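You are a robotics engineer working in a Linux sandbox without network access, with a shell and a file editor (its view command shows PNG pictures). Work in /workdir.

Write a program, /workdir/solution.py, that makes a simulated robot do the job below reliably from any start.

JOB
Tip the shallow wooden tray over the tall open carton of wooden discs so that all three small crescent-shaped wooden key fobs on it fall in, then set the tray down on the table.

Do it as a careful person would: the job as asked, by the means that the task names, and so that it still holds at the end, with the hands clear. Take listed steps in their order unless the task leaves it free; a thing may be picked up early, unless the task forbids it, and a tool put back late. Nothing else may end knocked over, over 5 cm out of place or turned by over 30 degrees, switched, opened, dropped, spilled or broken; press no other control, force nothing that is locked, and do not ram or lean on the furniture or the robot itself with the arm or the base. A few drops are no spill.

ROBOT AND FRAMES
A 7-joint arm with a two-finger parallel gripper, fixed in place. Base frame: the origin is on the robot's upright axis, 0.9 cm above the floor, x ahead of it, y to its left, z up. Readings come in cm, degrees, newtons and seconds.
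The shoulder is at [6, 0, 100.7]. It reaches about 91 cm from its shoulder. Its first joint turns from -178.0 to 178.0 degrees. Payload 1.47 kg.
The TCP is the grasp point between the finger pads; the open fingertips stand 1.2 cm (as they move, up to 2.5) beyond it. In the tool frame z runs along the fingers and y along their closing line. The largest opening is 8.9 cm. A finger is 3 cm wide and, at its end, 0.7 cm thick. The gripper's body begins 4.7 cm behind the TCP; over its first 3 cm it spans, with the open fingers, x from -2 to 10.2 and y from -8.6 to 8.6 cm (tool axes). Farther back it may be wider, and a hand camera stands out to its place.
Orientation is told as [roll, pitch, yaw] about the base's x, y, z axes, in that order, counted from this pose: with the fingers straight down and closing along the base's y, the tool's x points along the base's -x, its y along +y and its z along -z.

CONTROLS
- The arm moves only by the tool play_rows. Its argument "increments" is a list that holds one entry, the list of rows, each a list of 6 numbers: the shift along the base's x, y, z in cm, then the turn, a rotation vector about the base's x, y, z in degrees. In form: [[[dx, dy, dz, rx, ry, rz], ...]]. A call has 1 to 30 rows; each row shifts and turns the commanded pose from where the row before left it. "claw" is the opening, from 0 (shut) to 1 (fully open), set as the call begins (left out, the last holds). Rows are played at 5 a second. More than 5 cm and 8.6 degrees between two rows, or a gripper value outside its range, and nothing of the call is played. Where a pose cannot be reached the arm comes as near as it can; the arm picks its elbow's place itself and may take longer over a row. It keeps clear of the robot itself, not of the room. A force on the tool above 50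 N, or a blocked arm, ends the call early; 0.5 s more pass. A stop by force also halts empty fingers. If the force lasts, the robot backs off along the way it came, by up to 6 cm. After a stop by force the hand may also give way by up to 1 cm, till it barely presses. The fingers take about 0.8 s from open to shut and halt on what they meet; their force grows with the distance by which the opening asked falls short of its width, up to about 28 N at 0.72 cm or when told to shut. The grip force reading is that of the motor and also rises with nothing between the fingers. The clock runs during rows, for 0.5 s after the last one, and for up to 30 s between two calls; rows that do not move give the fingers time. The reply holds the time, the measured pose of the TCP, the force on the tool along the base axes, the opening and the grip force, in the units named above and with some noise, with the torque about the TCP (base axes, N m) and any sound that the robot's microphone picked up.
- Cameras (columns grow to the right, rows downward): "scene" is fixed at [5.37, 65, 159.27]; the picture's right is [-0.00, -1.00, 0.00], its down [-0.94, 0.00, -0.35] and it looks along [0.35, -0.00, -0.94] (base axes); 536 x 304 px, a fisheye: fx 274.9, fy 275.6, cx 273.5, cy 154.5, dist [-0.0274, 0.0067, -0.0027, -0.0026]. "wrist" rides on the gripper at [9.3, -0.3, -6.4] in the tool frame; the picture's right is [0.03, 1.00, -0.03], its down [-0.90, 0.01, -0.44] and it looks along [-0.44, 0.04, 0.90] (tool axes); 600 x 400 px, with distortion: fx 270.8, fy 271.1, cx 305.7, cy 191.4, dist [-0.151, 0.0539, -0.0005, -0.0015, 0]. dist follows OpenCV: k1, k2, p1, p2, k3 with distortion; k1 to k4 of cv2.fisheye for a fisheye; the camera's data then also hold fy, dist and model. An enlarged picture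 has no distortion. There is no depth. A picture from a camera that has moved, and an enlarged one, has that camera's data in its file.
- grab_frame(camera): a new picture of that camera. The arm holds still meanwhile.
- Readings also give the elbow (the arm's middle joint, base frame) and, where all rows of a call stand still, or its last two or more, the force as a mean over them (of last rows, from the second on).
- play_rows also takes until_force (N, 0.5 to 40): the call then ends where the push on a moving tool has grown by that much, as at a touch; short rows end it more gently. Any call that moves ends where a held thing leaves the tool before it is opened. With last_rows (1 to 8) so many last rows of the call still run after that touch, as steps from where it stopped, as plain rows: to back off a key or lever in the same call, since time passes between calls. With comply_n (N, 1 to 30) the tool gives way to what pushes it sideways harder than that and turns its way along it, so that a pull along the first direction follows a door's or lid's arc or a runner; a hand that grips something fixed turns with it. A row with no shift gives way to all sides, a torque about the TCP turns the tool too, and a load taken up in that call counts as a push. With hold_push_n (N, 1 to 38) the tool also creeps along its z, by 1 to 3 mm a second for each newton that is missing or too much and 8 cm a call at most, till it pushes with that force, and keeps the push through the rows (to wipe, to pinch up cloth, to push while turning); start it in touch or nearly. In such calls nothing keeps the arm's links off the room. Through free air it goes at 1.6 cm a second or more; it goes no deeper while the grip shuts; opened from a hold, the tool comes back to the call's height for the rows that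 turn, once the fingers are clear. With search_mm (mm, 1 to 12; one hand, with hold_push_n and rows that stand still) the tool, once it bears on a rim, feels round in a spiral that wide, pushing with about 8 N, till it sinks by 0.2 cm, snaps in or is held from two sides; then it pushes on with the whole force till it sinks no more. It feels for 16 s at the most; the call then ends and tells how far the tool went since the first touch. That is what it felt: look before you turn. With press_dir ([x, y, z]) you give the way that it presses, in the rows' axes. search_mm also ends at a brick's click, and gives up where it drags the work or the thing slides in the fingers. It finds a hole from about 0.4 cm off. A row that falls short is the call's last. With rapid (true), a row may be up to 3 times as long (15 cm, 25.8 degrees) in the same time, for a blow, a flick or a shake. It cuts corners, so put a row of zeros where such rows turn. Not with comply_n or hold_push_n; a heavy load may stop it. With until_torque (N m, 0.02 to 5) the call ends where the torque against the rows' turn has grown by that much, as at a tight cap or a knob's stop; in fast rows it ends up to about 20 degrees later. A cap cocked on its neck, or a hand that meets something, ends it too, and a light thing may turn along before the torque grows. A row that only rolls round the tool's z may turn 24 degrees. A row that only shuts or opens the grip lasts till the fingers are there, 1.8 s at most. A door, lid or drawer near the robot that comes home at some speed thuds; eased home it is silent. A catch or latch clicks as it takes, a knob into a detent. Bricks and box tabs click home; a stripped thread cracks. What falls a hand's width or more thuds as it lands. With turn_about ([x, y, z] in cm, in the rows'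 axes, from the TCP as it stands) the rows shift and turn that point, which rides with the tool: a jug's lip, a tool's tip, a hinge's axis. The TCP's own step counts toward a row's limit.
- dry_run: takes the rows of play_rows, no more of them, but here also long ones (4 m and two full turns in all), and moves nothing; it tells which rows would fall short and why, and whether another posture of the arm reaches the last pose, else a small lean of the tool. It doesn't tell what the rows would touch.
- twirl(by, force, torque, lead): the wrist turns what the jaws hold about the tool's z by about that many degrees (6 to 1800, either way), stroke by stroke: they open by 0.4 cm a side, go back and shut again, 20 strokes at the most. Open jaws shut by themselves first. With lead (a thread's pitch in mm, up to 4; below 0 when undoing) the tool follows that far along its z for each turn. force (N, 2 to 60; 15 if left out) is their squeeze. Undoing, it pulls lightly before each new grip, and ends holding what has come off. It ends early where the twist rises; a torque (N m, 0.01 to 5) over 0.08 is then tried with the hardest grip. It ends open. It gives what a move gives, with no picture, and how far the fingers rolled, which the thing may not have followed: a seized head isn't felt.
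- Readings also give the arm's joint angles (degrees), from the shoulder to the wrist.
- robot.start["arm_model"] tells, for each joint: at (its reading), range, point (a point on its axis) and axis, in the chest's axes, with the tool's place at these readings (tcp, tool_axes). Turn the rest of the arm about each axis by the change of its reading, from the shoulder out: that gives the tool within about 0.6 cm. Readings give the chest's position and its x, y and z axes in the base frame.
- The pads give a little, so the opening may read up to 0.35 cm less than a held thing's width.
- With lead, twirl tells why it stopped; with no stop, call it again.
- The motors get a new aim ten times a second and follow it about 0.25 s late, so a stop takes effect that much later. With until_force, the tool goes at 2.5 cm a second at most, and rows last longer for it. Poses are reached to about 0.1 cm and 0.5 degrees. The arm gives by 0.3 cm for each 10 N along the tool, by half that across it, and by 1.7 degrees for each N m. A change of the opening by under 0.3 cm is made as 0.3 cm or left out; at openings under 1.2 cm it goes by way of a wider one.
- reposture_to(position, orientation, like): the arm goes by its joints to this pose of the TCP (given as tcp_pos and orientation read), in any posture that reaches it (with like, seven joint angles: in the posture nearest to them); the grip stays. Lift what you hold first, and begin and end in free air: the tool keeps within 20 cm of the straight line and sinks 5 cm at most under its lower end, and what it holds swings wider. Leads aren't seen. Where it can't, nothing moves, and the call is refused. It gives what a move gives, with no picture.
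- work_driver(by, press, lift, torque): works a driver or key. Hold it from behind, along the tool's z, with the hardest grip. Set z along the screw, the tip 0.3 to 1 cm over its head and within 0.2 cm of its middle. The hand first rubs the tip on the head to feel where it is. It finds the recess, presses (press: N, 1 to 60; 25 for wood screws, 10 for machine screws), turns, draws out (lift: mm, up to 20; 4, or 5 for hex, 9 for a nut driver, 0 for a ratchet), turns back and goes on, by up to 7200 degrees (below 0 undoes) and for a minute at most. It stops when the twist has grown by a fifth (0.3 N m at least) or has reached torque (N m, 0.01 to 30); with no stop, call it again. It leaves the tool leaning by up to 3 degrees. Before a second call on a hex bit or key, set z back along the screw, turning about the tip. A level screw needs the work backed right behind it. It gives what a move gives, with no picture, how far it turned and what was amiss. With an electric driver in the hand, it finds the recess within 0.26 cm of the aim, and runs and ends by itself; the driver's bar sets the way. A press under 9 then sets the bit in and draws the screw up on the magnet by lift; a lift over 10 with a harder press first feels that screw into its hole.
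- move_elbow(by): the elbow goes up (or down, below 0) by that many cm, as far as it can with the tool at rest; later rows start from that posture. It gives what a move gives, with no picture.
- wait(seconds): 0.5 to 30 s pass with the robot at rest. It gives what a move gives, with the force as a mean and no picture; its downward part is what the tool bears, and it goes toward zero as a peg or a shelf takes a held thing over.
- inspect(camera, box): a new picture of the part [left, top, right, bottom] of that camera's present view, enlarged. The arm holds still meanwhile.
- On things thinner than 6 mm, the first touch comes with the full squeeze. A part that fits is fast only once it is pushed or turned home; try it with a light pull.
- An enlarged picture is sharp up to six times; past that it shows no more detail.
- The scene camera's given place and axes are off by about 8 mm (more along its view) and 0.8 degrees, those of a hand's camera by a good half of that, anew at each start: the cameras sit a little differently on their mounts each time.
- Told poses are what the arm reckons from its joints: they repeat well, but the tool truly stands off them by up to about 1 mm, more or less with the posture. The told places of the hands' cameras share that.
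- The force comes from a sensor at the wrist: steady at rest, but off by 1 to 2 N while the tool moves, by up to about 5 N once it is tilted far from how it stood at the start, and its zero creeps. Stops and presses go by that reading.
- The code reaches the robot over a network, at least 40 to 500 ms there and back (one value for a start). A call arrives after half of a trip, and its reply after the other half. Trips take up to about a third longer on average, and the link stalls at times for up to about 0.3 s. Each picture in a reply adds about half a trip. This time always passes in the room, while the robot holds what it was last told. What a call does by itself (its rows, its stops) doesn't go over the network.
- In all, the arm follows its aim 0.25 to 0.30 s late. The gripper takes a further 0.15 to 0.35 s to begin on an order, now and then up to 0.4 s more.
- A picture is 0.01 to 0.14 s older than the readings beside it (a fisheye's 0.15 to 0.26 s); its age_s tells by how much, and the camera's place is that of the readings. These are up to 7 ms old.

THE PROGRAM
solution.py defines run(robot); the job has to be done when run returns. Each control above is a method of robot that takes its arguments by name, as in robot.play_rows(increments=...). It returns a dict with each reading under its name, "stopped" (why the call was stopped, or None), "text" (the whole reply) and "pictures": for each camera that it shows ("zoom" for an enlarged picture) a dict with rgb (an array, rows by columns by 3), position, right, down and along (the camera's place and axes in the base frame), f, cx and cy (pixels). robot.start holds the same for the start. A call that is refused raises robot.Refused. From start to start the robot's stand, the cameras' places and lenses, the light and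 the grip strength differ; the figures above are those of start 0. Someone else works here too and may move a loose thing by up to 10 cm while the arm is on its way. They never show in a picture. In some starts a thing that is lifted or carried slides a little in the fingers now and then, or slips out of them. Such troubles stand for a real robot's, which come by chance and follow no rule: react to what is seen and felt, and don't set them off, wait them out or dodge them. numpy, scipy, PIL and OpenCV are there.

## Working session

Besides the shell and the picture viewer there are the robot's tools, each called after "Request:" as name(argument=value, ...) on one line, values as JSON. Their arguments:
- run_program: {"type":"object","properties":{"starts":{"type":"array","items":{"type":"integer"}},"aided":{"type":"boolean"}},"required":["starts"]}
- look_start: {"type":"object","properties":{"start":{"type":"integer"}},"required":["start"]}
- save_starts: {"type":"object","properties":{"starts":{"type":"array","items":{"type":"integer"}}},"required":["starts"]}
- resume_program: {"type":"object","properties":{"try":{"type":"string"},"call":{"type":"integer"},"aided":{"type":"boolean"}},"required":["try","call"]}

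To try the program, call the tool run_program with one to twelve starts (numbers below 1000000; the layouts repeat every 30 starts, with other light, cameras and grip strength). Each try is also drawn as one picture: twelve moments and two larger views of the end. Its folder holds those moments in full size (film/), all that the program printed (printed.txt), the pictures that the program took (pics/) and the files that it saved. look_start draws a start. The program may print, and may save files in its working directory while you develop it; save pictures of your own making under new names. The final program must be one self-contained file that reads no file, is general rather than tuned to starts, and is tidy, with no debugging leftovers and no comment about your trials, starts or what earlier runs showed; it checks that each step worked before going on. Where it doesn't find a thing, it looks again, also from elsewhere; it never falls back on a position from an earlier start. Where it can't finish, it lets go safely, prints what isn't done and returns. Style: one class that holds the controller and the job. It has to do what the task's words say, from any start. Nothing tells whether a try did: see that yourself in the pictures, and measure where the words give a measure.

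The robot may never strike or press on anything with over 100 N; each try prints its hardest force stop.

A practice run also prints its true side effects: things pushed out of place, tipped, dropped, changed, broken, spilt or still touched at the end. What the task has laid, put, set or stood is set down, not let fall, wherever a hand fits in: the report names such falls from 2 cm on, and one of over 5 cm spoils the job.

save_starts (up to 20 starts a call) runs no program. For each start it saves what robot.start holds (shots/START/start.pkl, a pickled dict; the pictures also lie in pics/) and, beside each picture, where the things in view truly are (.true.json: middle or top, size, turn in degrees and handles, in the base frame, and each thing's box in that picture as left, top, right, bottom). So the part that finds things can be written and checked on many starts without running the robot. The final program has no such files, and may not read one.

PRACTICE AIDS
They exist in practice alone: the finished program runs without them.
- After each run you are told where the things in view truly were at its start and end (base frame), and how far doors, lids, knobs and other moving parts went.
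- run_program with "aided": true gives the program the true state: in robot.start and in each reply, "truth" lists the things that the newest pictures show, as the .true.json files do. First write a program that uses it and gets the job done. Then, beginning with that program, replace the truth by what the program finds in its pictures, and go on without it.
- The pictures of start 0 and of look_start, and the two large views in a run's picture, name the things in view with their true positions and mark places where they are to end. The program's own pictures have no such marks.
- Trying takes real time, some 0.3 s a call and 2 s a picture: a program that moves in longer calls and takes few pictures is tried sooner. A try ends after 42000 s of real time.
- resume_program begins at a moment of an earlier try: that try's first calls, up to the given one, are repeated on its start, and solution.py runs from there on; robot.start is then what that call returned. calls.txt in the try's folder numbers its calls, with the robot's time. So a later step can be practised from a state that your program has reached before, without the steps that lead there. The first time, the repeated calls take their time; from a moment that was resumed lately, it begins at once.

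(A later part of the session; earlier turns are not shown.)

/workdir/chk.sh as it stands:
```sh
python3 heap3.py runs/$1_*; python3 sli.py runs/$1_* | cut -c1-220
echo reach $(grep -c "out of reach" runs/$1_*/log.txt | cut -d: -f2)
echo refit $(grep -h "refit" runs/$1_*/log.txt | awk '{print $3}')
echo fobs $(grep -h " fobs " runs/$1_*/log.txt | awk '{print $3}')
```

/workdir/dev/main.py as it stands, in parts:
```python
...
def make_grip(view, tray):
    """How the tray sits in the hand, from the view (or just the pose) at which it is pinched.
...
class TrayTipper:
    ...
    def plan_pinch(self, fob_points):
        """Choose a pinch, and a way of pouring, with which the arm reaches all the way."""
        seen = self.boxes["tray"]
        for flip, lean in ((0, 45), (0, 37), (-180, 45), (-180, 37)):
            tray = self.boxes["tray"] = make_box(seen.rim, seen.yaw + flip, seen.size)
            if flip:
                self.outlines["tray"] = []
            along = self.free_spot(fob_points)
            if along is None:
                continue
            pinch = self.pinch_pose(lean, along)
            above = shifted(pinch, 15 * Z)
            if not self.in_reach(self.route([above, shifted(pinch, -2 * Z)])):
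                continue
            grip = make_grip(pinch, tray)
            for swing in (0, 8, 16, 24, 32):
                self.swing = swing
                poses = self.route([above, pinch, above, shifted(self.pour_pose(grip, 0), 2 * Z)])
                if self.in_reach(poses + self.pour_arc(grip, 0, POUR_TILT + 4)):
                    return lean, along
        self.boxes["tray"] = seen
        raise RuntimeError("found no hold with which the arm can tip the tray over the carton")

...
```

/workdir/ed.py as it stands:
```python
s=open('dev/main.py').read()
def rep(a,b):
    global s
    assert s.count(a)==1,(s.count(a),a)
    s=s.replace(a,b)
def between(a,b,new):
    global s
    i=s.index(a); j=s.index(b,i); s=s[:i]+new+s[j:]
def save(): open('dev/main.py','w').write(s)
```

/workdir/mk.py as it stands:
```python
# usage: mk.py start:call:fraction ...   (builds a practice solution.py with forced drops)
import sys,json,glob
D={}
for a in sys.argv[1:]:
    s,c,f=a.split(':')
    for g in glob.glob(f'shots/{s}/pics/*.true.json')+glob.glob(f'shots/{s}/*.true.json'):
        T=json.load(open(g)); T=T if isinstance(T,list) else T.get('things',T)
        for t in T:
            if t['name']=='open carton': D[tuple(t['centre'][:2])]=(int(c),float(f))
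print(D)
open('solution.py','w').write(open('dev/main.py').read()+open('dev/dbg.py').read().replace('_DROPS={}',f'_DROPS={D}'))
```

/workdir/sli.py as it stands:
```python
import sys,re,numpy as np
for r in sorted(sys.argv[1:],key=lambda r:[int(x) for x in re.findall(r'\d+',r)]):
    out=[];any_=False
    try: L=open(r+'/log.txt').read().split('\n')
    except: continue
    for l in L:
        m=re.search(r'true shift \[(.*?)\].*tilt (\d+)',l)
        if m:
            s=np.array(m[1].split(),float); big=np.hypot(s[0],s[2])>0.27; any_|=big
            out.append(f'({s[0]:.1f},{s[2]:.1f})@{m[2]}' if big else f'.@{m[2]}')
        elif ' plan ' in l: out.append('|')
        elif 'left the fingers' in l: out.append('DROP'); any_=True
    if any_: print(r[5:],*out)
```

Request:
run_program(starts=[2,23,9,10,0,14,16,6], aided=true)

```text
start 2: the program ran to its end; ended at 12 s after 16 calls; force stops 0; side effects: none; picture: runs/037_start2/film.png
truly, at the start (base frame, cm): wooden drying tray middle [35.3, 46.3, 78.5], turned -43.0 degrees; open carton middle [62.5, 37.5, 84.1], turned -49.0 degrees; wooden key fob middle [35.3, 46.2, 78.3], turned 47.0 degrees; wooden key fob middle [32.4, 49.0, 78.3], turned 47.0 degrees; wooden key fob middle [38.2, 43.5, 78.3], turned 47.0 degrees
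truly, at the end (base frame, cm): wooden drying tray middle [35.3, 46.3, 78.5], turned -43.0 degrees; open carton middle [62.5, 37.5, 84.1], turned -49.0 degrees; wooden key fob middle [35.3, 46.2, 78.3], turned 47.0 degrees; wooden key fob middle [32.4, 49.0, 78.3], turned 47.0 degrees; wooden key fob middle [38.2, 43.5, 78.3], turned 47.0 degrees; wooden blank middle [49.7, 55.0, 77.6], turned -32.0 degrees; white tape strip middle [59.9, 34.6, 85.5], turned 16.0 degrees; sanded wooden disc middle [35.2, 66.7, 77.9], turned -84.0 degrees; folded sandpaper middle [54.2, 52.4, 78.4], its own corners [[50.2, 51.6, 77.4], [50.8, 51.1, 80.5], [54.9, 56.0, 80.5], [54.2, 56.5, 77.4]], 53% lying open; narrow-taped wooden blank middle [60.6, 34.3, 85.1], turned -49.0 degrees; sanded wooden disc middle [34.5, 68.3, 77.6], turned -84.0 degrees; sanded wooden disc middle [30.8, 69.4, 77.9], turned -48.0 degrees; sanded wooden disc middle [32.5, 69.9, 78.2], turned -47.0 degrees; wooden blank middle [61.8, 33.8, 84.5], turned -11.0 degrees; wooden blank middle [62.1, 34.8, 84.6], turned 21.0 degrees; sanded wooden disc middle [41.6, 68.0, 77.6], turned -52.0 degrees
67.8 [4, 8, 8, 8, 8]

start 23: the program ran to its end; ended at 10 s after 12 calls; force stops 0; side effects: none; picture: runs/037_start23/film.png
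truly, at the start (base frame, cm): wooden drying tray middle [33.8, 48.2, 78.4], turned -63.0 degrees; open carton middle [60.3, 40.3, 84.0], turned -48.0 degrees; wooden key fob middle [33.8, 48.1, 78.2], turned 27.0 degrees; wooden key fob middle [32.0, 51.7, 78.2], turned 27.0 degrees; wooden key fob middle [35.6, 44.6, 78.2], turned 27.0 degrees
truly, at the end (base frame, cm): wooden drying tray middle [33.8, 48.2, 78.4], turned -63.0 degrees; open carton middle [60.3, 40.3, 84.0], turned -48.0 degrees; wooden key fob middle [33.8, 48.1, 78.2], turned 27.0 degrees; wooden key fob middle [32.0, 51.7, 78.2], turned 27.0 degrees; wooden key fob middle [35.6, 44.6, 78.2], turned 27.0 degrees; wooden blank middle [47.2, 57.6, 77.5], turned -31.0 degrees; sanded wooden disc middle [33.7, 70.0, 77.8], turned -26.0 degrees; folded sandpaper middle [51.7, 55.0, 78.3], its own corners [[47.7, 54.1, 77.3], [48.3, 53.6, 80.5], [52.3, 58.6, 80.5], [51.7, 59.2, 77.3]], 53% lying open; white tape strip middle [57.7, 37.4, 85.4], turned 17.0 degrees; narrow-taped wooden blank middle [58.5, 37.0, 85.1], turned -48.0 degrees; wooden blank middle [59.9, 37.6, 84.5], turned 22.0 degrees; wooden blank middle [59.7, 36.6, 84.5], turned -10.0 degrees; wooden blank middle [61.2, 39.6, 84.6], turned 26.0 degrees; wooden blank middle [61.0, 38.3, 84.4], turned 87.0 degrees; white tape strip middle [63.6, 40.9, 85.5], turned -46.0 degrees; wide-taped wooden blank middle [63.9, 41.0, 85.3], turned -50.0 degrees
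67.6 [4, 4, 4, 4, 4]

start 9: the program ran to its end; ended at 10 s after 12 calls; force stops 0; side effects: none; picture: runs/037_start9/film.png
truly, at the start (base frame, cm): wooden drying tray middle [21.2, 54.4, 78.4], turned -47.0 degrees; open carton middle [50.8, 49.9, 84.0], turned -36.0 degrees; wooden key fob middle [21.2, 54.3, 78.2], turned 43.0 degrees; wooden key fob middle [18.5, 57.2, 78.2], turned 43.0 degrees; wooden key fob middle [24.0, 51.4, 78.2], turned 43.0 degrees
truly, at the end (base frame, cm): wooden drying tray middle [21.2, 54.4, 78.4], turned -47.0 degrees; open carton middle [50.8, 49.9, 84.0], turned -36.0 degrees; wooden key fob middle [21.2, 54.3, 78.2], turned 43.0 degrees; wooden key fob middle [18.5, 57.2, 78.2], turned 43.0 degrees; wooden key fob middle [24.0, 51.4, 78.2], turned 43.0 degrees; sanded wooden disc middle [12.7, 68.1, 77.4], turned -30.0 degrees; sanded wooden disc middle [14.2, 69.2, 77.7], turned -30.0 degrees; sanded wooden disc middle [18.9, 72.7, 77.7], turned -16.0 degrees; sanded wooden disc middle [17.1, 72.6, 77.4], turned -16.0 degrees; wooden blank middle [34.4, 64.0, 77.4], turned -18.0 degrees; sanded wooden disc middle [12.6, 74.7, 77.4], turned -53.0 degrees; sanded wooden disc middle [23.4, 74.8, 77.4], turned -38.0 degrees; folded sandpaper middle [39.3, 62.5, 78.3], its own corners [[35.6, 60.8, 77.3], [36.3, 60.4, 80.4], [39.1, 66.1, 80.4], [38.4, 66.5, 77.3]], 53% lying open; wooden blank middle [45.8, 47.4, 81.8], turned 148.0 degrees; wooden blank middle [46.5, 48.4, 82.7], turned 61.0 degrees; wooden blank middle [44.7, 45.3, 79.3], turned 135.0 degrees
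67.1 [4, 4, 4, 4, 4]

start 10: the program ran to its end; ended at 8 s after 7 calls; force stops 0; side effects: none; picture: runs/037_start10/film.png
truly, at the start (base frame, cm): wooden drying tray middle [22.1, 54.2, 78.2], turned -35.0 degrees; open carton middle [51.2, 50.7, 83.8], turned -40.0 degrees; wooden key fob middle [22.2, 54.1, 78.0], turned 55.0 degrees; wooden key fob middle [18.9, 56.4, 78.0], turned 55.0 degrees; wooden key fob middle [25.5, 51.9, 78.0], turned 55.0 degrees; white tape strip middle [49.0, 47.4, 85.2], turned 25.0 degrees; narrow-taped wooden blank middle [49.8, 47.2, 84.8], turned -40.0 degrees; wooden blank middle [51.1, 46.9, 84.2], turned -2.0 degrees; wooden blank middle [51.2, 48.0, 84.3], turned 30.0 degrees; wooden blank middle [46.8, 49.5, 82.5], turned 57.0 degrees; wooden blank middle [46.0, 48.6, 81.6], turned 144.0 degrees
truly, at the end (base frame, cm): wooden drying tray middle [22.1, 54.2, 78.2], turned -35.0 degrees; open carton middle [51.2, 50.7, 83.8], turned -40.0 degrees; wooden key fob middle [22.2, 54.1, 78.0], turned 55.0 degrees; wooden key fob middle [18.9, 56.4, 78.0], turned 55.0 degrees; wooden key fob middle [25.5, 51.9, 78.0], turned 55.0 degrees; sanded wooden disc middle [19.2, 72.5, 77.5], turned -80.0 degrees; wooden blank middle [35.8, 66.0, 77.2], turned -23.0 degrees; wooden blank middle [46.0, 48.6, 81.6], turned 144.0 degrees; sanded wooden disc middle [18.4, 74.1, 77.2], turned -80.0 degrees; wooden blank middle [46.8, 49.5, 82.5], turned 57.0 degrees; wooden blank middle [44.7, 46.6, 79.1], turned 130.0 degrees; white tape strip middle [49.0, 47.4, 85.2], turned 25.0 degrees; folded sandpaper middle [40.6, 64.1, 78.1], its own corners [[36.8, 62.6, 77.1], [37.5, 62.2, 80.2],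 [40.7, 67.7, 80.2], [40.0, 68.2, 77.1]], 53% lying open; narrow-taped wooden blank middle [49.8, 47.2, 84.8], turned -40.0 degrees; shrink-wrapped fob pack middle [48.2, 43.0, 80.3], turned -40.0 degrees; wooden blank middle [51.2, 52.1, 84.6], turned 168.0 degrees
67.9 [0, 0, 0, 0, 0]

start 0: the program ran to its end; ended at 10 s after 11 calls; force stops 0; side effects: none; picture: runs/037_start0/film.png
truly, at the start (base frame, cm): wooden drying tray middle [24.0, 50.3, 77.7], turned -43.0 degrees; open carton middle [56.0, 42.8, 83.3], turned -43.0 degrees; wooden key fob middle [24.0, 50.3, 77.5], turned 47.0 degrees; wooden key fob middle [21.1, 53.0, 77.5], turned 47.0 degrees; wooden key fob middle [26.9, 47.5, 77.5], turned 47.0 degrees
truly, at the end (base frame, cm): wooden drying tray middle [24.0, 50.3, 77.7], turned -43.0 degrees; open carton middle [56.0, 42.8, 83.3], turned -43.0 degrees; wooden key fob middle [24.0, 50.3, 77.5], turned 47.0 degrees; wooden key fob middle [21.1, 53.0, 77.5], turned 47.0 degrees; wooden key fob middle [26.9, 47.5, 77.5], turned 47.0 degrees; wooden blank middle [41.4, 58.8, 76.8], turned -25.0 degrees; sanded wooden disc middle [25.8, 72.4, 77.1], turned -42.0 degrees; sanded wooden disc middle [24.1, 73.1, 76.8], turned -42.0 degrees; sanded wooden disc middle [31.8, 70.9, 76.8], turned -45.0 degrees; folded sandpaper middle [46.1, 56.7, 77.6], its own corners [[42.2, 55.5, 76.6], [42.9, 55.0, 79.8], [46.4, 60.4, 79.8], [45.7, 60.8, 76.6]], 53% lying open; sanded wooden disc middle [17.6, 75.4, 77.1], turned -36.0 degrees; sanded wooden disc middle [38.0, 69.0, 76.8], turned -94.0 degrees; sanded wooden disc middle [19.1, 76.3, 77.4], turned -35.0 degrees; white tape strip middle [53.7, 39.7, 84.7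], turned 23.0 degrees; sanded wooden disc middle [36.9, 71.5, 77.1], turned -94.0 degrees; narrow-taped wooden blank middle [54.5, 39.4, 84.4], turned -43.0 degrees
65.8 [0, 4, 4, 4, 4]

start 14: the program ran to its end; ended at 9 s after 8 calls; force stops 0; side effects: none; picture: runs/037_start14/film.png
truly, at the start (base frame, cm): wooden drying tray middle [29.0, 49.9, 78.6], turned -65.0 degrees; open carton middle [57.0, 41.4, 84.3], turned -46.0 degrees; wooden key fob middle [29.1, 49.8, 78.4], turned 25.0 degrees; wooden key fob middle [27.4, 53.4, 78.4], turned 25.0 degrees; wooden key fob middle [30.8, 46.2, 78.4], turned 25.0 degrees
truly, at the end (base frame, cm): wooden drying tray middle [29.0, 49.9, 78.6], turned -65.0 degrees; open carton middle [57.0, 41.4, 84.3], turned -46.0 degrees; wooden key fob middle [29.1, 49.8, 78.4], turned 25.0 degrees; wooden key fob middle [27.4, 53.4, 78.4], turned 25.0 degrees; wooden key fob middle [30.8, 46.2, 78.4], turned 25.0 degrees; sanded wooden disc middle [24.6, 65.9, 78.0], turned -82.0 degrees; wooden blank middle [43.2, 58.2, 77.7], turned -29.0 degrees; sanded wooden disc middle [23.3, 72.6, 78.0], turned -94.0 degrees; folded sandpaper middle [47.8, 55.9, 78.6], its own corners [[43.8, 54.8, 77.6], [44.5, 54.3, 80.7], [48.3, 59.5, 80.7], [47.6, 60.0, 77.6]], 53% lying open; sanded wooden disc middle [34.4, 70.8, 77.7], turned -48.0 degrees; white tape strip middle [54.4, 38.5, 85.6], turned 19.0 degrees; sanded wooden disc middle [37.2, 72.0, 78.0], turned -41.0 degrees; sanded wooden disc middle [39.8, 71.3, 77.7], turned -41.0 degrees; narrow-taped wooden blank middle [55.2, 38.1, 85.3], turned -46.0 degrees; sanded wooden disc middle [24.6, 77.8, 77.7], turned -60.0 degrees;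 wooden blank middle [57.1, 42.8, 85.1], turned 162.0 degrees
65.7 [0, 0, 0, 0, 4]

start 16: the program ran to its end; ended at 11 s after 7 calls; force stops 0; side effects: none; picture: runs/037_start16/film.png
truly, at the start (base frame, cm): wooden drying tray middle [24.0, 49.4, 78.5], turned -47.0 degrees; open carton middle [52.3, 44.9, 84.1], turned -41.0 degrees; wooden key fob middle [24.1, 49.3, 78.3], turned 43.0 degrees; wooden key fob middle [21.4, 52.3, 78.3], turned 43.0 degrees; wooden key fob middle [26.8, 46.4, 78.3], turned 43.0 degrees
truly, at the end (base frame, cm): wooden drying tray middle [24.0, 49.4, 78.5], turned -47.0 degrees; open carton middle [52.3, 44.9, 84.1], turned -41.0 degrees; wooden key fob middle [24.1, 49.3, 78.3], turned 43.0 degrees; wooden key fob middle [21.4, 52.3, 78.3], turned 43.0 degrees; wooden key fob middle [26.8, 46.4, 78.3], turned 43.0 degrees; sanded wooden disc middle [23.9, 68.8, 77.8], turned -34.0 degrees; wooden blank middle [37.0, 60.4, 77.5], turned -23.0 degrees; sanded wooden disc middle [18.6, 70.5, 77.7], turned -33.0 degrees; sanded wooden disc middle [20.1, 71.4, 78.1], turned -32.0 degrees; folded sandpaper middle [41.9, 58.5, 78.4], its own corners [[38.0, 57.1, 77.4], [38.7, 56.6, 80.5], [42.0, 62.1, 80.5], [41.3, 62.5, 77.4]], 53% lying open; white tape strip middle [50.1, 41.7, 85.5], turned 25.0 degrees; narrow-taped wooden blank middle [50.9, 41.5, 85.1], turned -41.0 degrees; wooden blank middle [52.3, 42.2, 84.6], turned 30.0 degrees; wooden blank middle [52.2, 41.2, 84.5], turned -3.0 degrees; wooden blank middle [53.3, 44.4, 84.6], turned 34.0 degrees; wooden blank middle [53.3, 43.1, 84.4], turned 95.0 degrees
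64.5 [0, 0, 0, 0, 0]

start 6: the program ran to its end; ended at 9 s after 7 calls; force stops 0; side effects: none; picture: runs/037_start6/film.png
truly, at the start (base frame, cm): wooden drying tray middle [27.8, 48.2, 78.3], turned -38.0 degrees; open carton middle [56.2, 40.3, 84.0], turned -48.0 degrees; wooden key fob middle [27.9, 48.2, 78.1], turned 52.0 degrees; wooden key fob middle [24.7, 50.7, 78.1], turned 52.0 degrees; wooden key fob middle [31.0, 45.7, 78.1], turned 52.0 degrees
truly, at the end (base frame, cm): wooden drying tray middle [27.8, 48.2, 78.3], turned -38.0 degrees; open carton middle [56.2, 40.3, 84.0], turned -48.0 degrees; wooden key fob middle [27.9, 48.2, 78.1], turned 52.0 degrees; wooden key fob middle [24.7, 50.7, 78.1], turned 52.0 degrees; wooden key fob middle [31.0, 45.7, 78.1], turned 52.0 degrees; wooden blank middle [43.0, 57.5, 77.4], turned -30.0 degrees; white tape strip middle [53.6, 37.4, 85.3], turned 18.0 degrees; sanded wooden disc middle [28.0, 69.0, 77.4], turned -19.0 degrees; sanded wooden disc middle [29.8, 68.9, 77.7], turned -19.0 degrees; folded sandpaper middle [47.6, 55.0, 78.3], its own corners [[43.5, 54.1, 77.3], [44.2, 53.6, 80.4], [48.1, 58.6, 80.4], [47.5, 59.1, 77.3]], 53% lying open; narrow-taped wooden blank middle [54.4, 37.0, 85.0], turned -48.0 degrees; sanded wooden disc middle [23.5, 70.9, 77.6], turned 8.0 degrees; shrink-wrapped fob pack middle [52.3, 33.1, 80.5], turned -48.0 degrees; wooden blank middle [56.5, 41.7, 84.8], turned 160.0 degrees; wooden blank middle [55.6, 36.6, 84.4], turned -10.0 degrees; wooden blank middle [55.9, 37.6, 84.5], turned 23.0 degrees
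64.4 [0, 0, 0, 0, 0]
```

```bash
cd /workdir && cat > e2.py <<'E'
from ed import *
rep('''            grip = make_grip(pinch, tray)
''','''            grip = make_grip(pinch, tray)
            grip.slide[1] = -tray.size[2]  # a tray that slides down in the fingers takes more reach
''')
save()
E
python3 e2.py; awk 'length>100' dev/main.py; python3 mk.py; cp dev/main.py dev/main_v9.py
```

```text
{}
```

Request:
run_program(starts=[109,113,115,116,117,118,119,120,121,123], aided=true)

```text
start 109: the program ran to its end; ended at 113 s after 62 calls; force stops 0; side effects: none; picture: runs/038_start109/film.png
truly, at the start (base frame, cm): wooden drying tray middle [20.3, 48.7, 79.3], turned -43.0 degrees; open carton middle [51.4, 38.9, 84.9], turned -47.0 degrees; wooden key fob middle [20.4, 48.7, 79.1], turned 47.0 degrees; wooden key fob middle [17.4, 51.4, 79.1], turned 47.0 degrees; wooden key fob middle [23.3, 46.0, 79.1], turned 47.0 degrees
truly, at the end (base frame, cm): wooden drying tray middle [20.3, 49.0, 79.3], turned -43.0 degrees; open carton middle [51.4, 38.9, 84.9], turned -47.0 degrees; wooden key fob middle [51.8, 35.1, 86.1], turned 28.0 degrees; wooden key fob middle [51.0, 32.6, 85.5], turned 43.0 degrees; wooden key fob middle [51.8, 37.3, 86.7], turned 50.0 degrees
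Done: the fobs are tipped into the carton and the tray is on the table.

start 113: the program ran to its end; ended at 155 s after 99 calls; force stops 0; side effects: none; picture: runs/038_start113/film.png
truly, at the start (base frame, cm): wooden drying tray middle [33.8, 48.2, 78.4], turned -63.0 degrees; open carton middle [60.3, 40.3, 84.0], turned -48.0 degrees; wooden key fob middle [33.8, 48.1, 78.2], turned 27.0 degrees; wooden key fob middle [32.0, 51.7, 78.2], turned 27.0 degrees; wooden key fob middle [35.6, 44.6, 78.2], turned 27.0 degrees
truly, at the end (base frame, cm): wooden drying tray middle [33.8, 48.3, 78.4], turned -63.0 degrees; open carton middle [60.3, 40.3, 84.0], turned -48.0 degrees; wooden key fob middle [66.3, 40.8, 84.9], turned 15.0 degrees; wooden key fob middle [59.0, 33.5, 84.4], turned -139.0 degrees; wooden key fob middle [63.6, 38.3, 85.0], turned 23.0 degrees
Trouble: the tray left the fingers.
Trouble: the tray left the fingers.
Done: the fobs are tipped into the carton and the tray is on the table.

start 115: the program ran to its end; ended at 110 s after 70 calls; force stops 0; side effects: none; picture: runs/038_start115/film.png
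truly, at the start (base frame, cm): wooden drying tray middle [29.2, 39.6, 77.7], turned -37.0 degrees; open carton middle [55.8, 31.6, 83.3], turned -49.0 degrees; wooden key fob middle [29.2, 39.6, 77.5], turned 53.0 degrees; wooden key fob middle [26.0, 42.0, 77.5], turned 53.0 degrees; wooden key fob middle [32.4, 37.2, 77.5], turned 53.0 degrees
truly, at the end (base frame, cm): wooden drying tray middle [29.4, 40.2, 77.7], turned -37.0 degrees; open carton middle [55.8, 31.6, 83.3], turned -49.0 degrees
Done: the fobs are tipped into the carton and the tray is on the table.

start 116: the program ran to its end; ended at 95 s after 63 calls; force stops 0; side effects: none; picture: runs/038_start116/film.png
truly, at the start (base frame, cm): wooden drying tray middle [22.3, 47.1, 77.9], turned -54.0 degrees; open carton middle [50.4, 44.4, 83.5], turned -37.0 degrees; wooden key fob middle [22.3, 47.0, 77.7], turned 36.0 degrees; wooden key fob middle [19.9, 50.2, 77.7], turned 36.0 degrees; wooden key fob middle [24.7, 43.8, 77.7], turned 36.0 degrees; white tape strip middle [48.4, 41.0, 84.9], turned 28.0 degrees; narrow-taped wooden blank middle [49.2, 40.8, 84.5], turned -37.0 degrees; wooden blank middle [50.5, 40.6, 83.9], turned 1.0 degrees; wooden blank middle [50.6, 41.7, 84.0], turned 33.0 degrees; wooden blank middle [46.1, 43.0, 82.2], turned 59.0 degrees; wooden blank middle [45.4, 42.1, 81.3], turned 146.0 degrees; shrink-wrapped fob pack middle [47.8, 36.6, 80.0], turned -37.0 degrees; wooden blank middle [51.5, 42.5, 83.9], turned 98.0 degrees; wooden blank middle [51.5, 43.9, 84.1], turned 37.0 degrees; wooden blank middle [50.4, 45.8, 84.4], turned 170.0 degrees; wooden blank middle [44.2, 40.0, 78.8], turned 133.0 degrees
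truly, at the end (base frame, cm): wooden drying tray middle [22.3, 46.9, 77.9], turned -54.0 degrees; open carton middle [50.4, 44.4, 83.5], turned -37.0 degrees; wooden key fob middle [51.8, 41.9, 85.0], turned -21.0 degrees; wooden key fob middle [49.7, 39.1, 84.3], turned -26.0 degrees; wooden key fob middle [50.3, 43.5, 85.9], turned 42.0 degrees
Done: the fobs are tipped into the carton and the tray is on the table.

start 117: the program ran to its end; ended at 89 s after 62 calls; force stops 0; side effects: none; picture: runs/038_start117/film.png
truly, at the start (base frame, cm): wooden drying tray middle [18.1, 51.4, 78.0], turned -30.0 degrees; open carton middle [49.1, 41.6, 83.7], turned -46.0 degrees; wooden key fob middle [18.2, 51.3, 77.8], turned 60.0 degrees; wooden key fob middle [14.8, 53.3, 77.8], turned 60.0 degrees; wooden key fob middle [21.7, 49.3, 77.8], turned 60.0 degrees
truly, at the end (base frame, cm): wooden drying tray middle [18.1, 51.4, 78.0], turned -30.0 degrees; open carton middle [49.1, 41.6, 83.7], turned -46.0 degrees; wooden key fob middle [47.6, 37.5, 84.9], turned 28.0 degrees; wooden key fob middle [48.3, 35.8, 84.1], turned 44.0 degrees; wooden key fob middle [49.5, 39.9, 85.5], turned 52.0 degrees
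Done: the fobs are tipped into the carton and the tray is on the table.

start 118: the program ran to its end; ended at 95 s after 57 calls; force stops 0; side effects: none; picture: runs/038_start118/film.png
truly, at the start (base frame, cm): wooden drying tray middle [21.0, 48.2, 78.6], turned -35.0 degrees; open carton middle [50.9, 41.4, 84.2], turned -41.0 degrees; wooden key fob middle [21.1, 48.2, 78.4], turned 55.0 degrees; wooden key fob middle [17.8, 50.5, 78.4], turned 55.0 degrees; wooden key fob middle [24.4, 45.9, 78.4], turned 55.0 degrees
truly, at the end (base frame, cm): wooden drying tray middle [21.0, 48.3, 78.6], turned -35.0 degrees; open carton middle [50.9, 41.4, 84.2], turned -41.0 degrees; wooden key fob middle [48.2, 33.5, 84.0], turned 27.0 degrees; wooden key fob middle [51.6, 40.3, 86.6], turned 42.0 degrees
Done: the fobs are tipped into the carton and the tray is on the table.

start 119: the program ran to its end; ended at 190 s after 126 calls; force stops 0; side effects: none; picture: runs/038_start119/film.png
truly, at the start (base frame, cm): wooden drying tray middle [25.1, 48.3, 78.6], turned -48.0 degrees; open carton middle [53.9, 42.4, 84.3], turned -45.0 degrees; wooden key fob middle [25.1, 48.2, 78.4], turned 42.0 degrees; wooden key fob middle [22.5, 51.2, 78.4], turned 42.0 degrees; wooden key fob middle [27.8, 45.2, 78.4], turned 42.0 degrees
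truly, at the end (base frame, cm): wooden drying tray middle [25.0, 48.4, 78.6], turned -49.0 degrees; open carton middle [53.9, 42.4, 84.3], turned -45.0 degrees; wooden key fob middle [52.2, 38.1, 85.5], turned 56.0 degrees; wooden key fob middle [55.9, 39.2, 85.2], turned 40.0 degrees
Trouble: the tray left the fingers.
Trouble: the tray has slid in the fingers.
Done: the fobs are tipped into the carton and the tray is on the table.

start 120: the program ran to its end; ended at 102 s after 70 calls; force stops 0; side effects: none; picture: runs/038_start120/film.png
truly, at the start (base frame, cm): wooden drying tray middle [24.0, 50.3, 77.7], turned -43.0 degrees; open carton middle [56.0, 42.8, 83.3], turned -43.0 degrees; wooden key fob middle [24.0, 50.3, 77.5], turned 47.0 degrees; wooden key fob middle [21.1, 53.0, 77.5], turned 47.0 degrees; wooden key fob middle [26.9, 47.5, 77.5], turned 47.0 degrees
truly, at the end (base frame, cm): wooden drying tray middle [24.2, 50.6, 77.7], turned -44.0 degrees; open carton middle [56.0, 42.8, 83.3], turned -43.0 degrees
Done: the fobs are tipped into the carton and the tray is on the table.

start 121: the program ran to its end; ended at 95 s after 62 calls; force stops 0; side effects: none; picture: runs/038_start121/film.png
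truly, at the start (base frame, cm): wooden drying tray middle [18.5, 47.7, 78.0], turned -43.0 degrees; open carton middle [49.9, 43.4, 83.6], turned -39.0 degrees; wooden key fob middle [18.6, 47.6, 77.8], turned 47.0 degrees; wooden key fob middle [15.7, 50.4, 77.8], turned 47.0 degrees; wooden key fob middle [21.5, 44.9, 77.8], turned 47.0 degrees
truly, at the end (base frame, cm): wooden drying tray middle [18.9, 48.0, 78.0], turned -43.0 degrees; open carton middle [49.9, 43.4, 83.6], turned -39.0 degrees; wooden key fob middle [50.0, 39.4, 84.9], turned -3.0 degrees; wooden key fob middle [48.6, 36.4, 83.9], turned 42.0 degrees; wooden key fob middle [49.2, 41.2, 85.6], turned 27.0 degrees
Done: the fobs are tipped into the carton and the tray is on the table.

start 123: the program ran to its end; ended at 94 s after 62 calls; force stops 0; side effects: none; picture: runs/038_start123/film.png
truly, at the start (base frame, cm): wooden drying tray middle [19.8, 56.1, 78.9], turned -36.0 degrees; open carton middle [50.9, 49.7, 84.5], turned -42.0 degrees; wooden key fob middle [19.8, 56.0, 78.7], turned 54.0 degrees; wooden key fob middle [16.6, 58.4, 78.7], turned 54.0 degrees; wooden key fob middle [23.1, 53.7, 78.7], turned 54.0 degrees
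truly, at the end (base frame, cm): wooden drying tray middle [19.8, 56.3, 78.9], turned -36.0 degrees; open carton middle [50.9, 49.7, 84.5], turned -42.0 degrees; wooden key fob middle [51.9, 47.3, 86.4], turned 54.0 degrees
Done: the fobs are tipped into the carton and the tray is on the table.
```

```bash
cd /workdir && sh chk.sh 038; grep -B3 -A1 "TROUBLE" runs/038_start113/log.txt runs/038_start119/log.txt | sed -E 's/ J \[[^]]*\]//' | cut -c15-260
```

```text
038_start109  narr 0.6/2/3 wide 0.3/3/0  other 0.2/2/0 [ 3.1 -2.3 -5.5] [ 4.3 -4.6 -6.1] [ 1.4 -0.8 -4.9]
038_start113  narr 0.4/2/1 wide 0.4/10/3  other 0.1/2/1 [ 3.6  4.8 -5.9] [ 4.2 -5.5 -6.4] [ 3.7  1.1 -5.8]
038_start115  narr 0.0/3/0 wide 0.1/5/1  other 0.1/3/0 [ 2.6 -4.  -5.8] [ 3.1 -6.3 -6.4] [ 2.5  0.9 -5.3]
038_start116  narr 0.4/1/1 wide 0.4/3/3  other 0.1/1/1 [ 2.6 -1.2 -5.2] [ 2.6 -4.7 -5.9] [ 0.5 -0.8 -4.3]
038_start117  narr 0.3/1/2 wide 0.2/0/0  other 0.1/1/1 [ 1.9 -3.9 -5.5] [ 3.6 -4.6 -6.3] [ 1.5 -0.9 -4.9]
038_start118  narr 1.2/0/3 wide 0.3/0/1  other 0.2/1/1 [ -2.1  -8.9 -11.6] [ 3.1 -7.7 -6.9] [ 1.2 -0.4 -4.3]
038_start119  narr 0.2/2/0 wide 0.3/5/0  other 0.1/2/1 [ 1.8 -4.2 -5.5] [ 3.7 -4.5 -6.3] [ 3.7 -0.8 -5.8]
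038_start120  narr 0.2/2/3 wide 0.7/7/2  other 1.8/5/40 [ 1.9 -3.7 -5.5] [ 3.7 -3.8 -6.2] [ 3.2 -0.2 -5.1]
038_start121  narr 0.2/0/1 wide 0.3/2/0  other 0.1/0/1 [ 2.6 -3.  -5.5] [ 3.4 -6.3 -6.5] [ 0.8 -2.2 -4.8]
038_start123  narr 0.3/2/1 wide 0.4/4/1  other 0.2/2/0 [ 2.6 -2.9 -5.5] [ 3.7 -4.2 -5.6] [ 2.3 -1.1 -4.8]
038_start109 | .@0 .@0 .@1 (0.5,-0.4)@68 (0.8,-0.5)@3 (0.7,-0.5)@2
038_start113 | DROP | DROP | .@0 .@0 .@1 .@70 (0.6,-0.0)@1 (0.5,-0.0)@1
038_start119 | DROP | (0.0,-1.3)@3 (0.0,-1.4)@2 | .@0 .@0 .@1 .@70 (1.1,-0.3)@5 (1.1,-0.3)@3
reach 0 0 0 0 0 0 0 0 0 0
refit 0.04 0.34 0.04 0.23 0.06 0.21 0.08 0.38 0.05 0.39 0.05 0.22 0.05 0.28 0.09 0.33 0.04 0.21 0.07 0.34
fobs 3 0 3 3 3 0 3 0 3 0 3 0 3 0 3 3 3 0 3 0 3 0 3 0
113/log.txt- 27.1   mv 3 [27.39, 45.86, 80.72] [0.1, 44.8, 117.2] 0.49 27.0   [33.8, 48.2, 78.4]
113/log.txt- 29.1 adjust [ 0.35 -0.46  0.28 -0.22 -0.04 -0.41] carton [-0.02  0.08  0.07 -0.14] [10.31 20.68 13.49] tray [-0.08  0.05  0.06  0.18] [20.05 14.05  2.18]
113/log.txt- 29.1   mv 5 [26.28, 46.2, 83.77] [0.1, 44.8, 117.4] 0.0 22.8 stopped in row 5: the held thing left the tool; the commanded pose is   [33.4, 48.2, 78.4]
113/log.txt: 31.2 TROUBLE the tray left the fingers
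113/log.txt- 31.2   mv 4 [26.27, 46.19, 96.83] [0.1, 44.8, 117.4] 0.0 22.8   [33.4, 48.2, 78.4]

113/log.txt- 53.8   mv 3 [27.03, 45.88, 80.68] [0.0, 45.0, 116.8] 0.49 26.0   [33.5, 48.2, 78.4]
113/log.txt- 55.8   mv 5 [25.88, 46.13, 83.72] [0.2, 45.0, 117.0] 0.53 26.3   [32.3, 48.5, 81.4]
113/log.txt- 58.1   mv 12 [31.29, 45.21, 83.78] [-0.3, 44.9, 124.3] 0.0 21.7 stopped in row 6: the held thing left the tool; the commanded pose is   [36.1, 48.2, 78.4]
113/log.txt: 61.0 TROUBLE the tray left the fingers
113/log.txt- 61.0   mv 4 [31.26, 45.22, 96.84] [-0.4, 44.8, 124.3] 0.0 21.5   [36.1, 48.2, 78.4]

119/log.txt- 46.7   mv 3 [19.45, 44.43, 80.87] [-0.2, 44.8, 131.3] 0.51 26.9   [25.1, 48.3, 78.6]
119/log.txt- 48.7 adjust [ 0.37 -0.02  0.23 -0.56 -0.15  0.18] carton [ 0.07 -0.05 -0.03 -0.75] [10.43 20.74 13.42] tray [-0.02 -0.01  0.07 -0.73] [20.03 14.07  2.22]
119/log.txt- 48.7   mv 5 [18.34, 44.59, 83.94] [-0.2, 44.8, 131.1] 0.0 21.3 stopped in row 5: the held thing left the tool; the commanded pose is   [24.1, 48.1, 78.6]
119/log.txt: 50.8 TROUBLE the tray left the fingers
119/log.txt- 50.8   mv 4 [18.28, 44.62, 97.01] [-0.2, 44.7, 131.1] 0.0 21.5   [24.1, 48.1, 78.6]

119/log.txt- 78.0   mv 14 [29.95, 45.31, 83.91] [0.1, 44.8, 134.9] 0.51 26.8   [35.2, 49.5, 80.3]
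119/log.txt- 84.0 track [ 0.1 -1.1 -0.1 -1.9] true shift [ 0.02 -0.11 -1.32] err [ 0.06  0.09 -0.01] tilt 3
119/log.txt- 84.0 cartonchk [(0, 0, 0), (0, 0, 0), (2, 2, -0.3), (11, 11, -0.0)]
119/log.txt: 84.0 TROUBLE the tray has slid in the fingers
119/log.txt- 84.0   mv 5 [19.48, 44.4, 85.53] [-0.3, 44.6, 131.5] 0.51 27.1   [25.0, 48.3, 81.9]
```

```bash
cd /workdir && cp dev/main.py solution.py && python3 -m pyflakes solution.py; grep -nE "truth|open\(|pickle|debug" solution.py; awk 'length>100' solution.py; md5sum solution.py
```

```text
d1dfb0752f084424ad0a6a7919ef5fd8  solution.py
python3.13: No module named pyflakes
```

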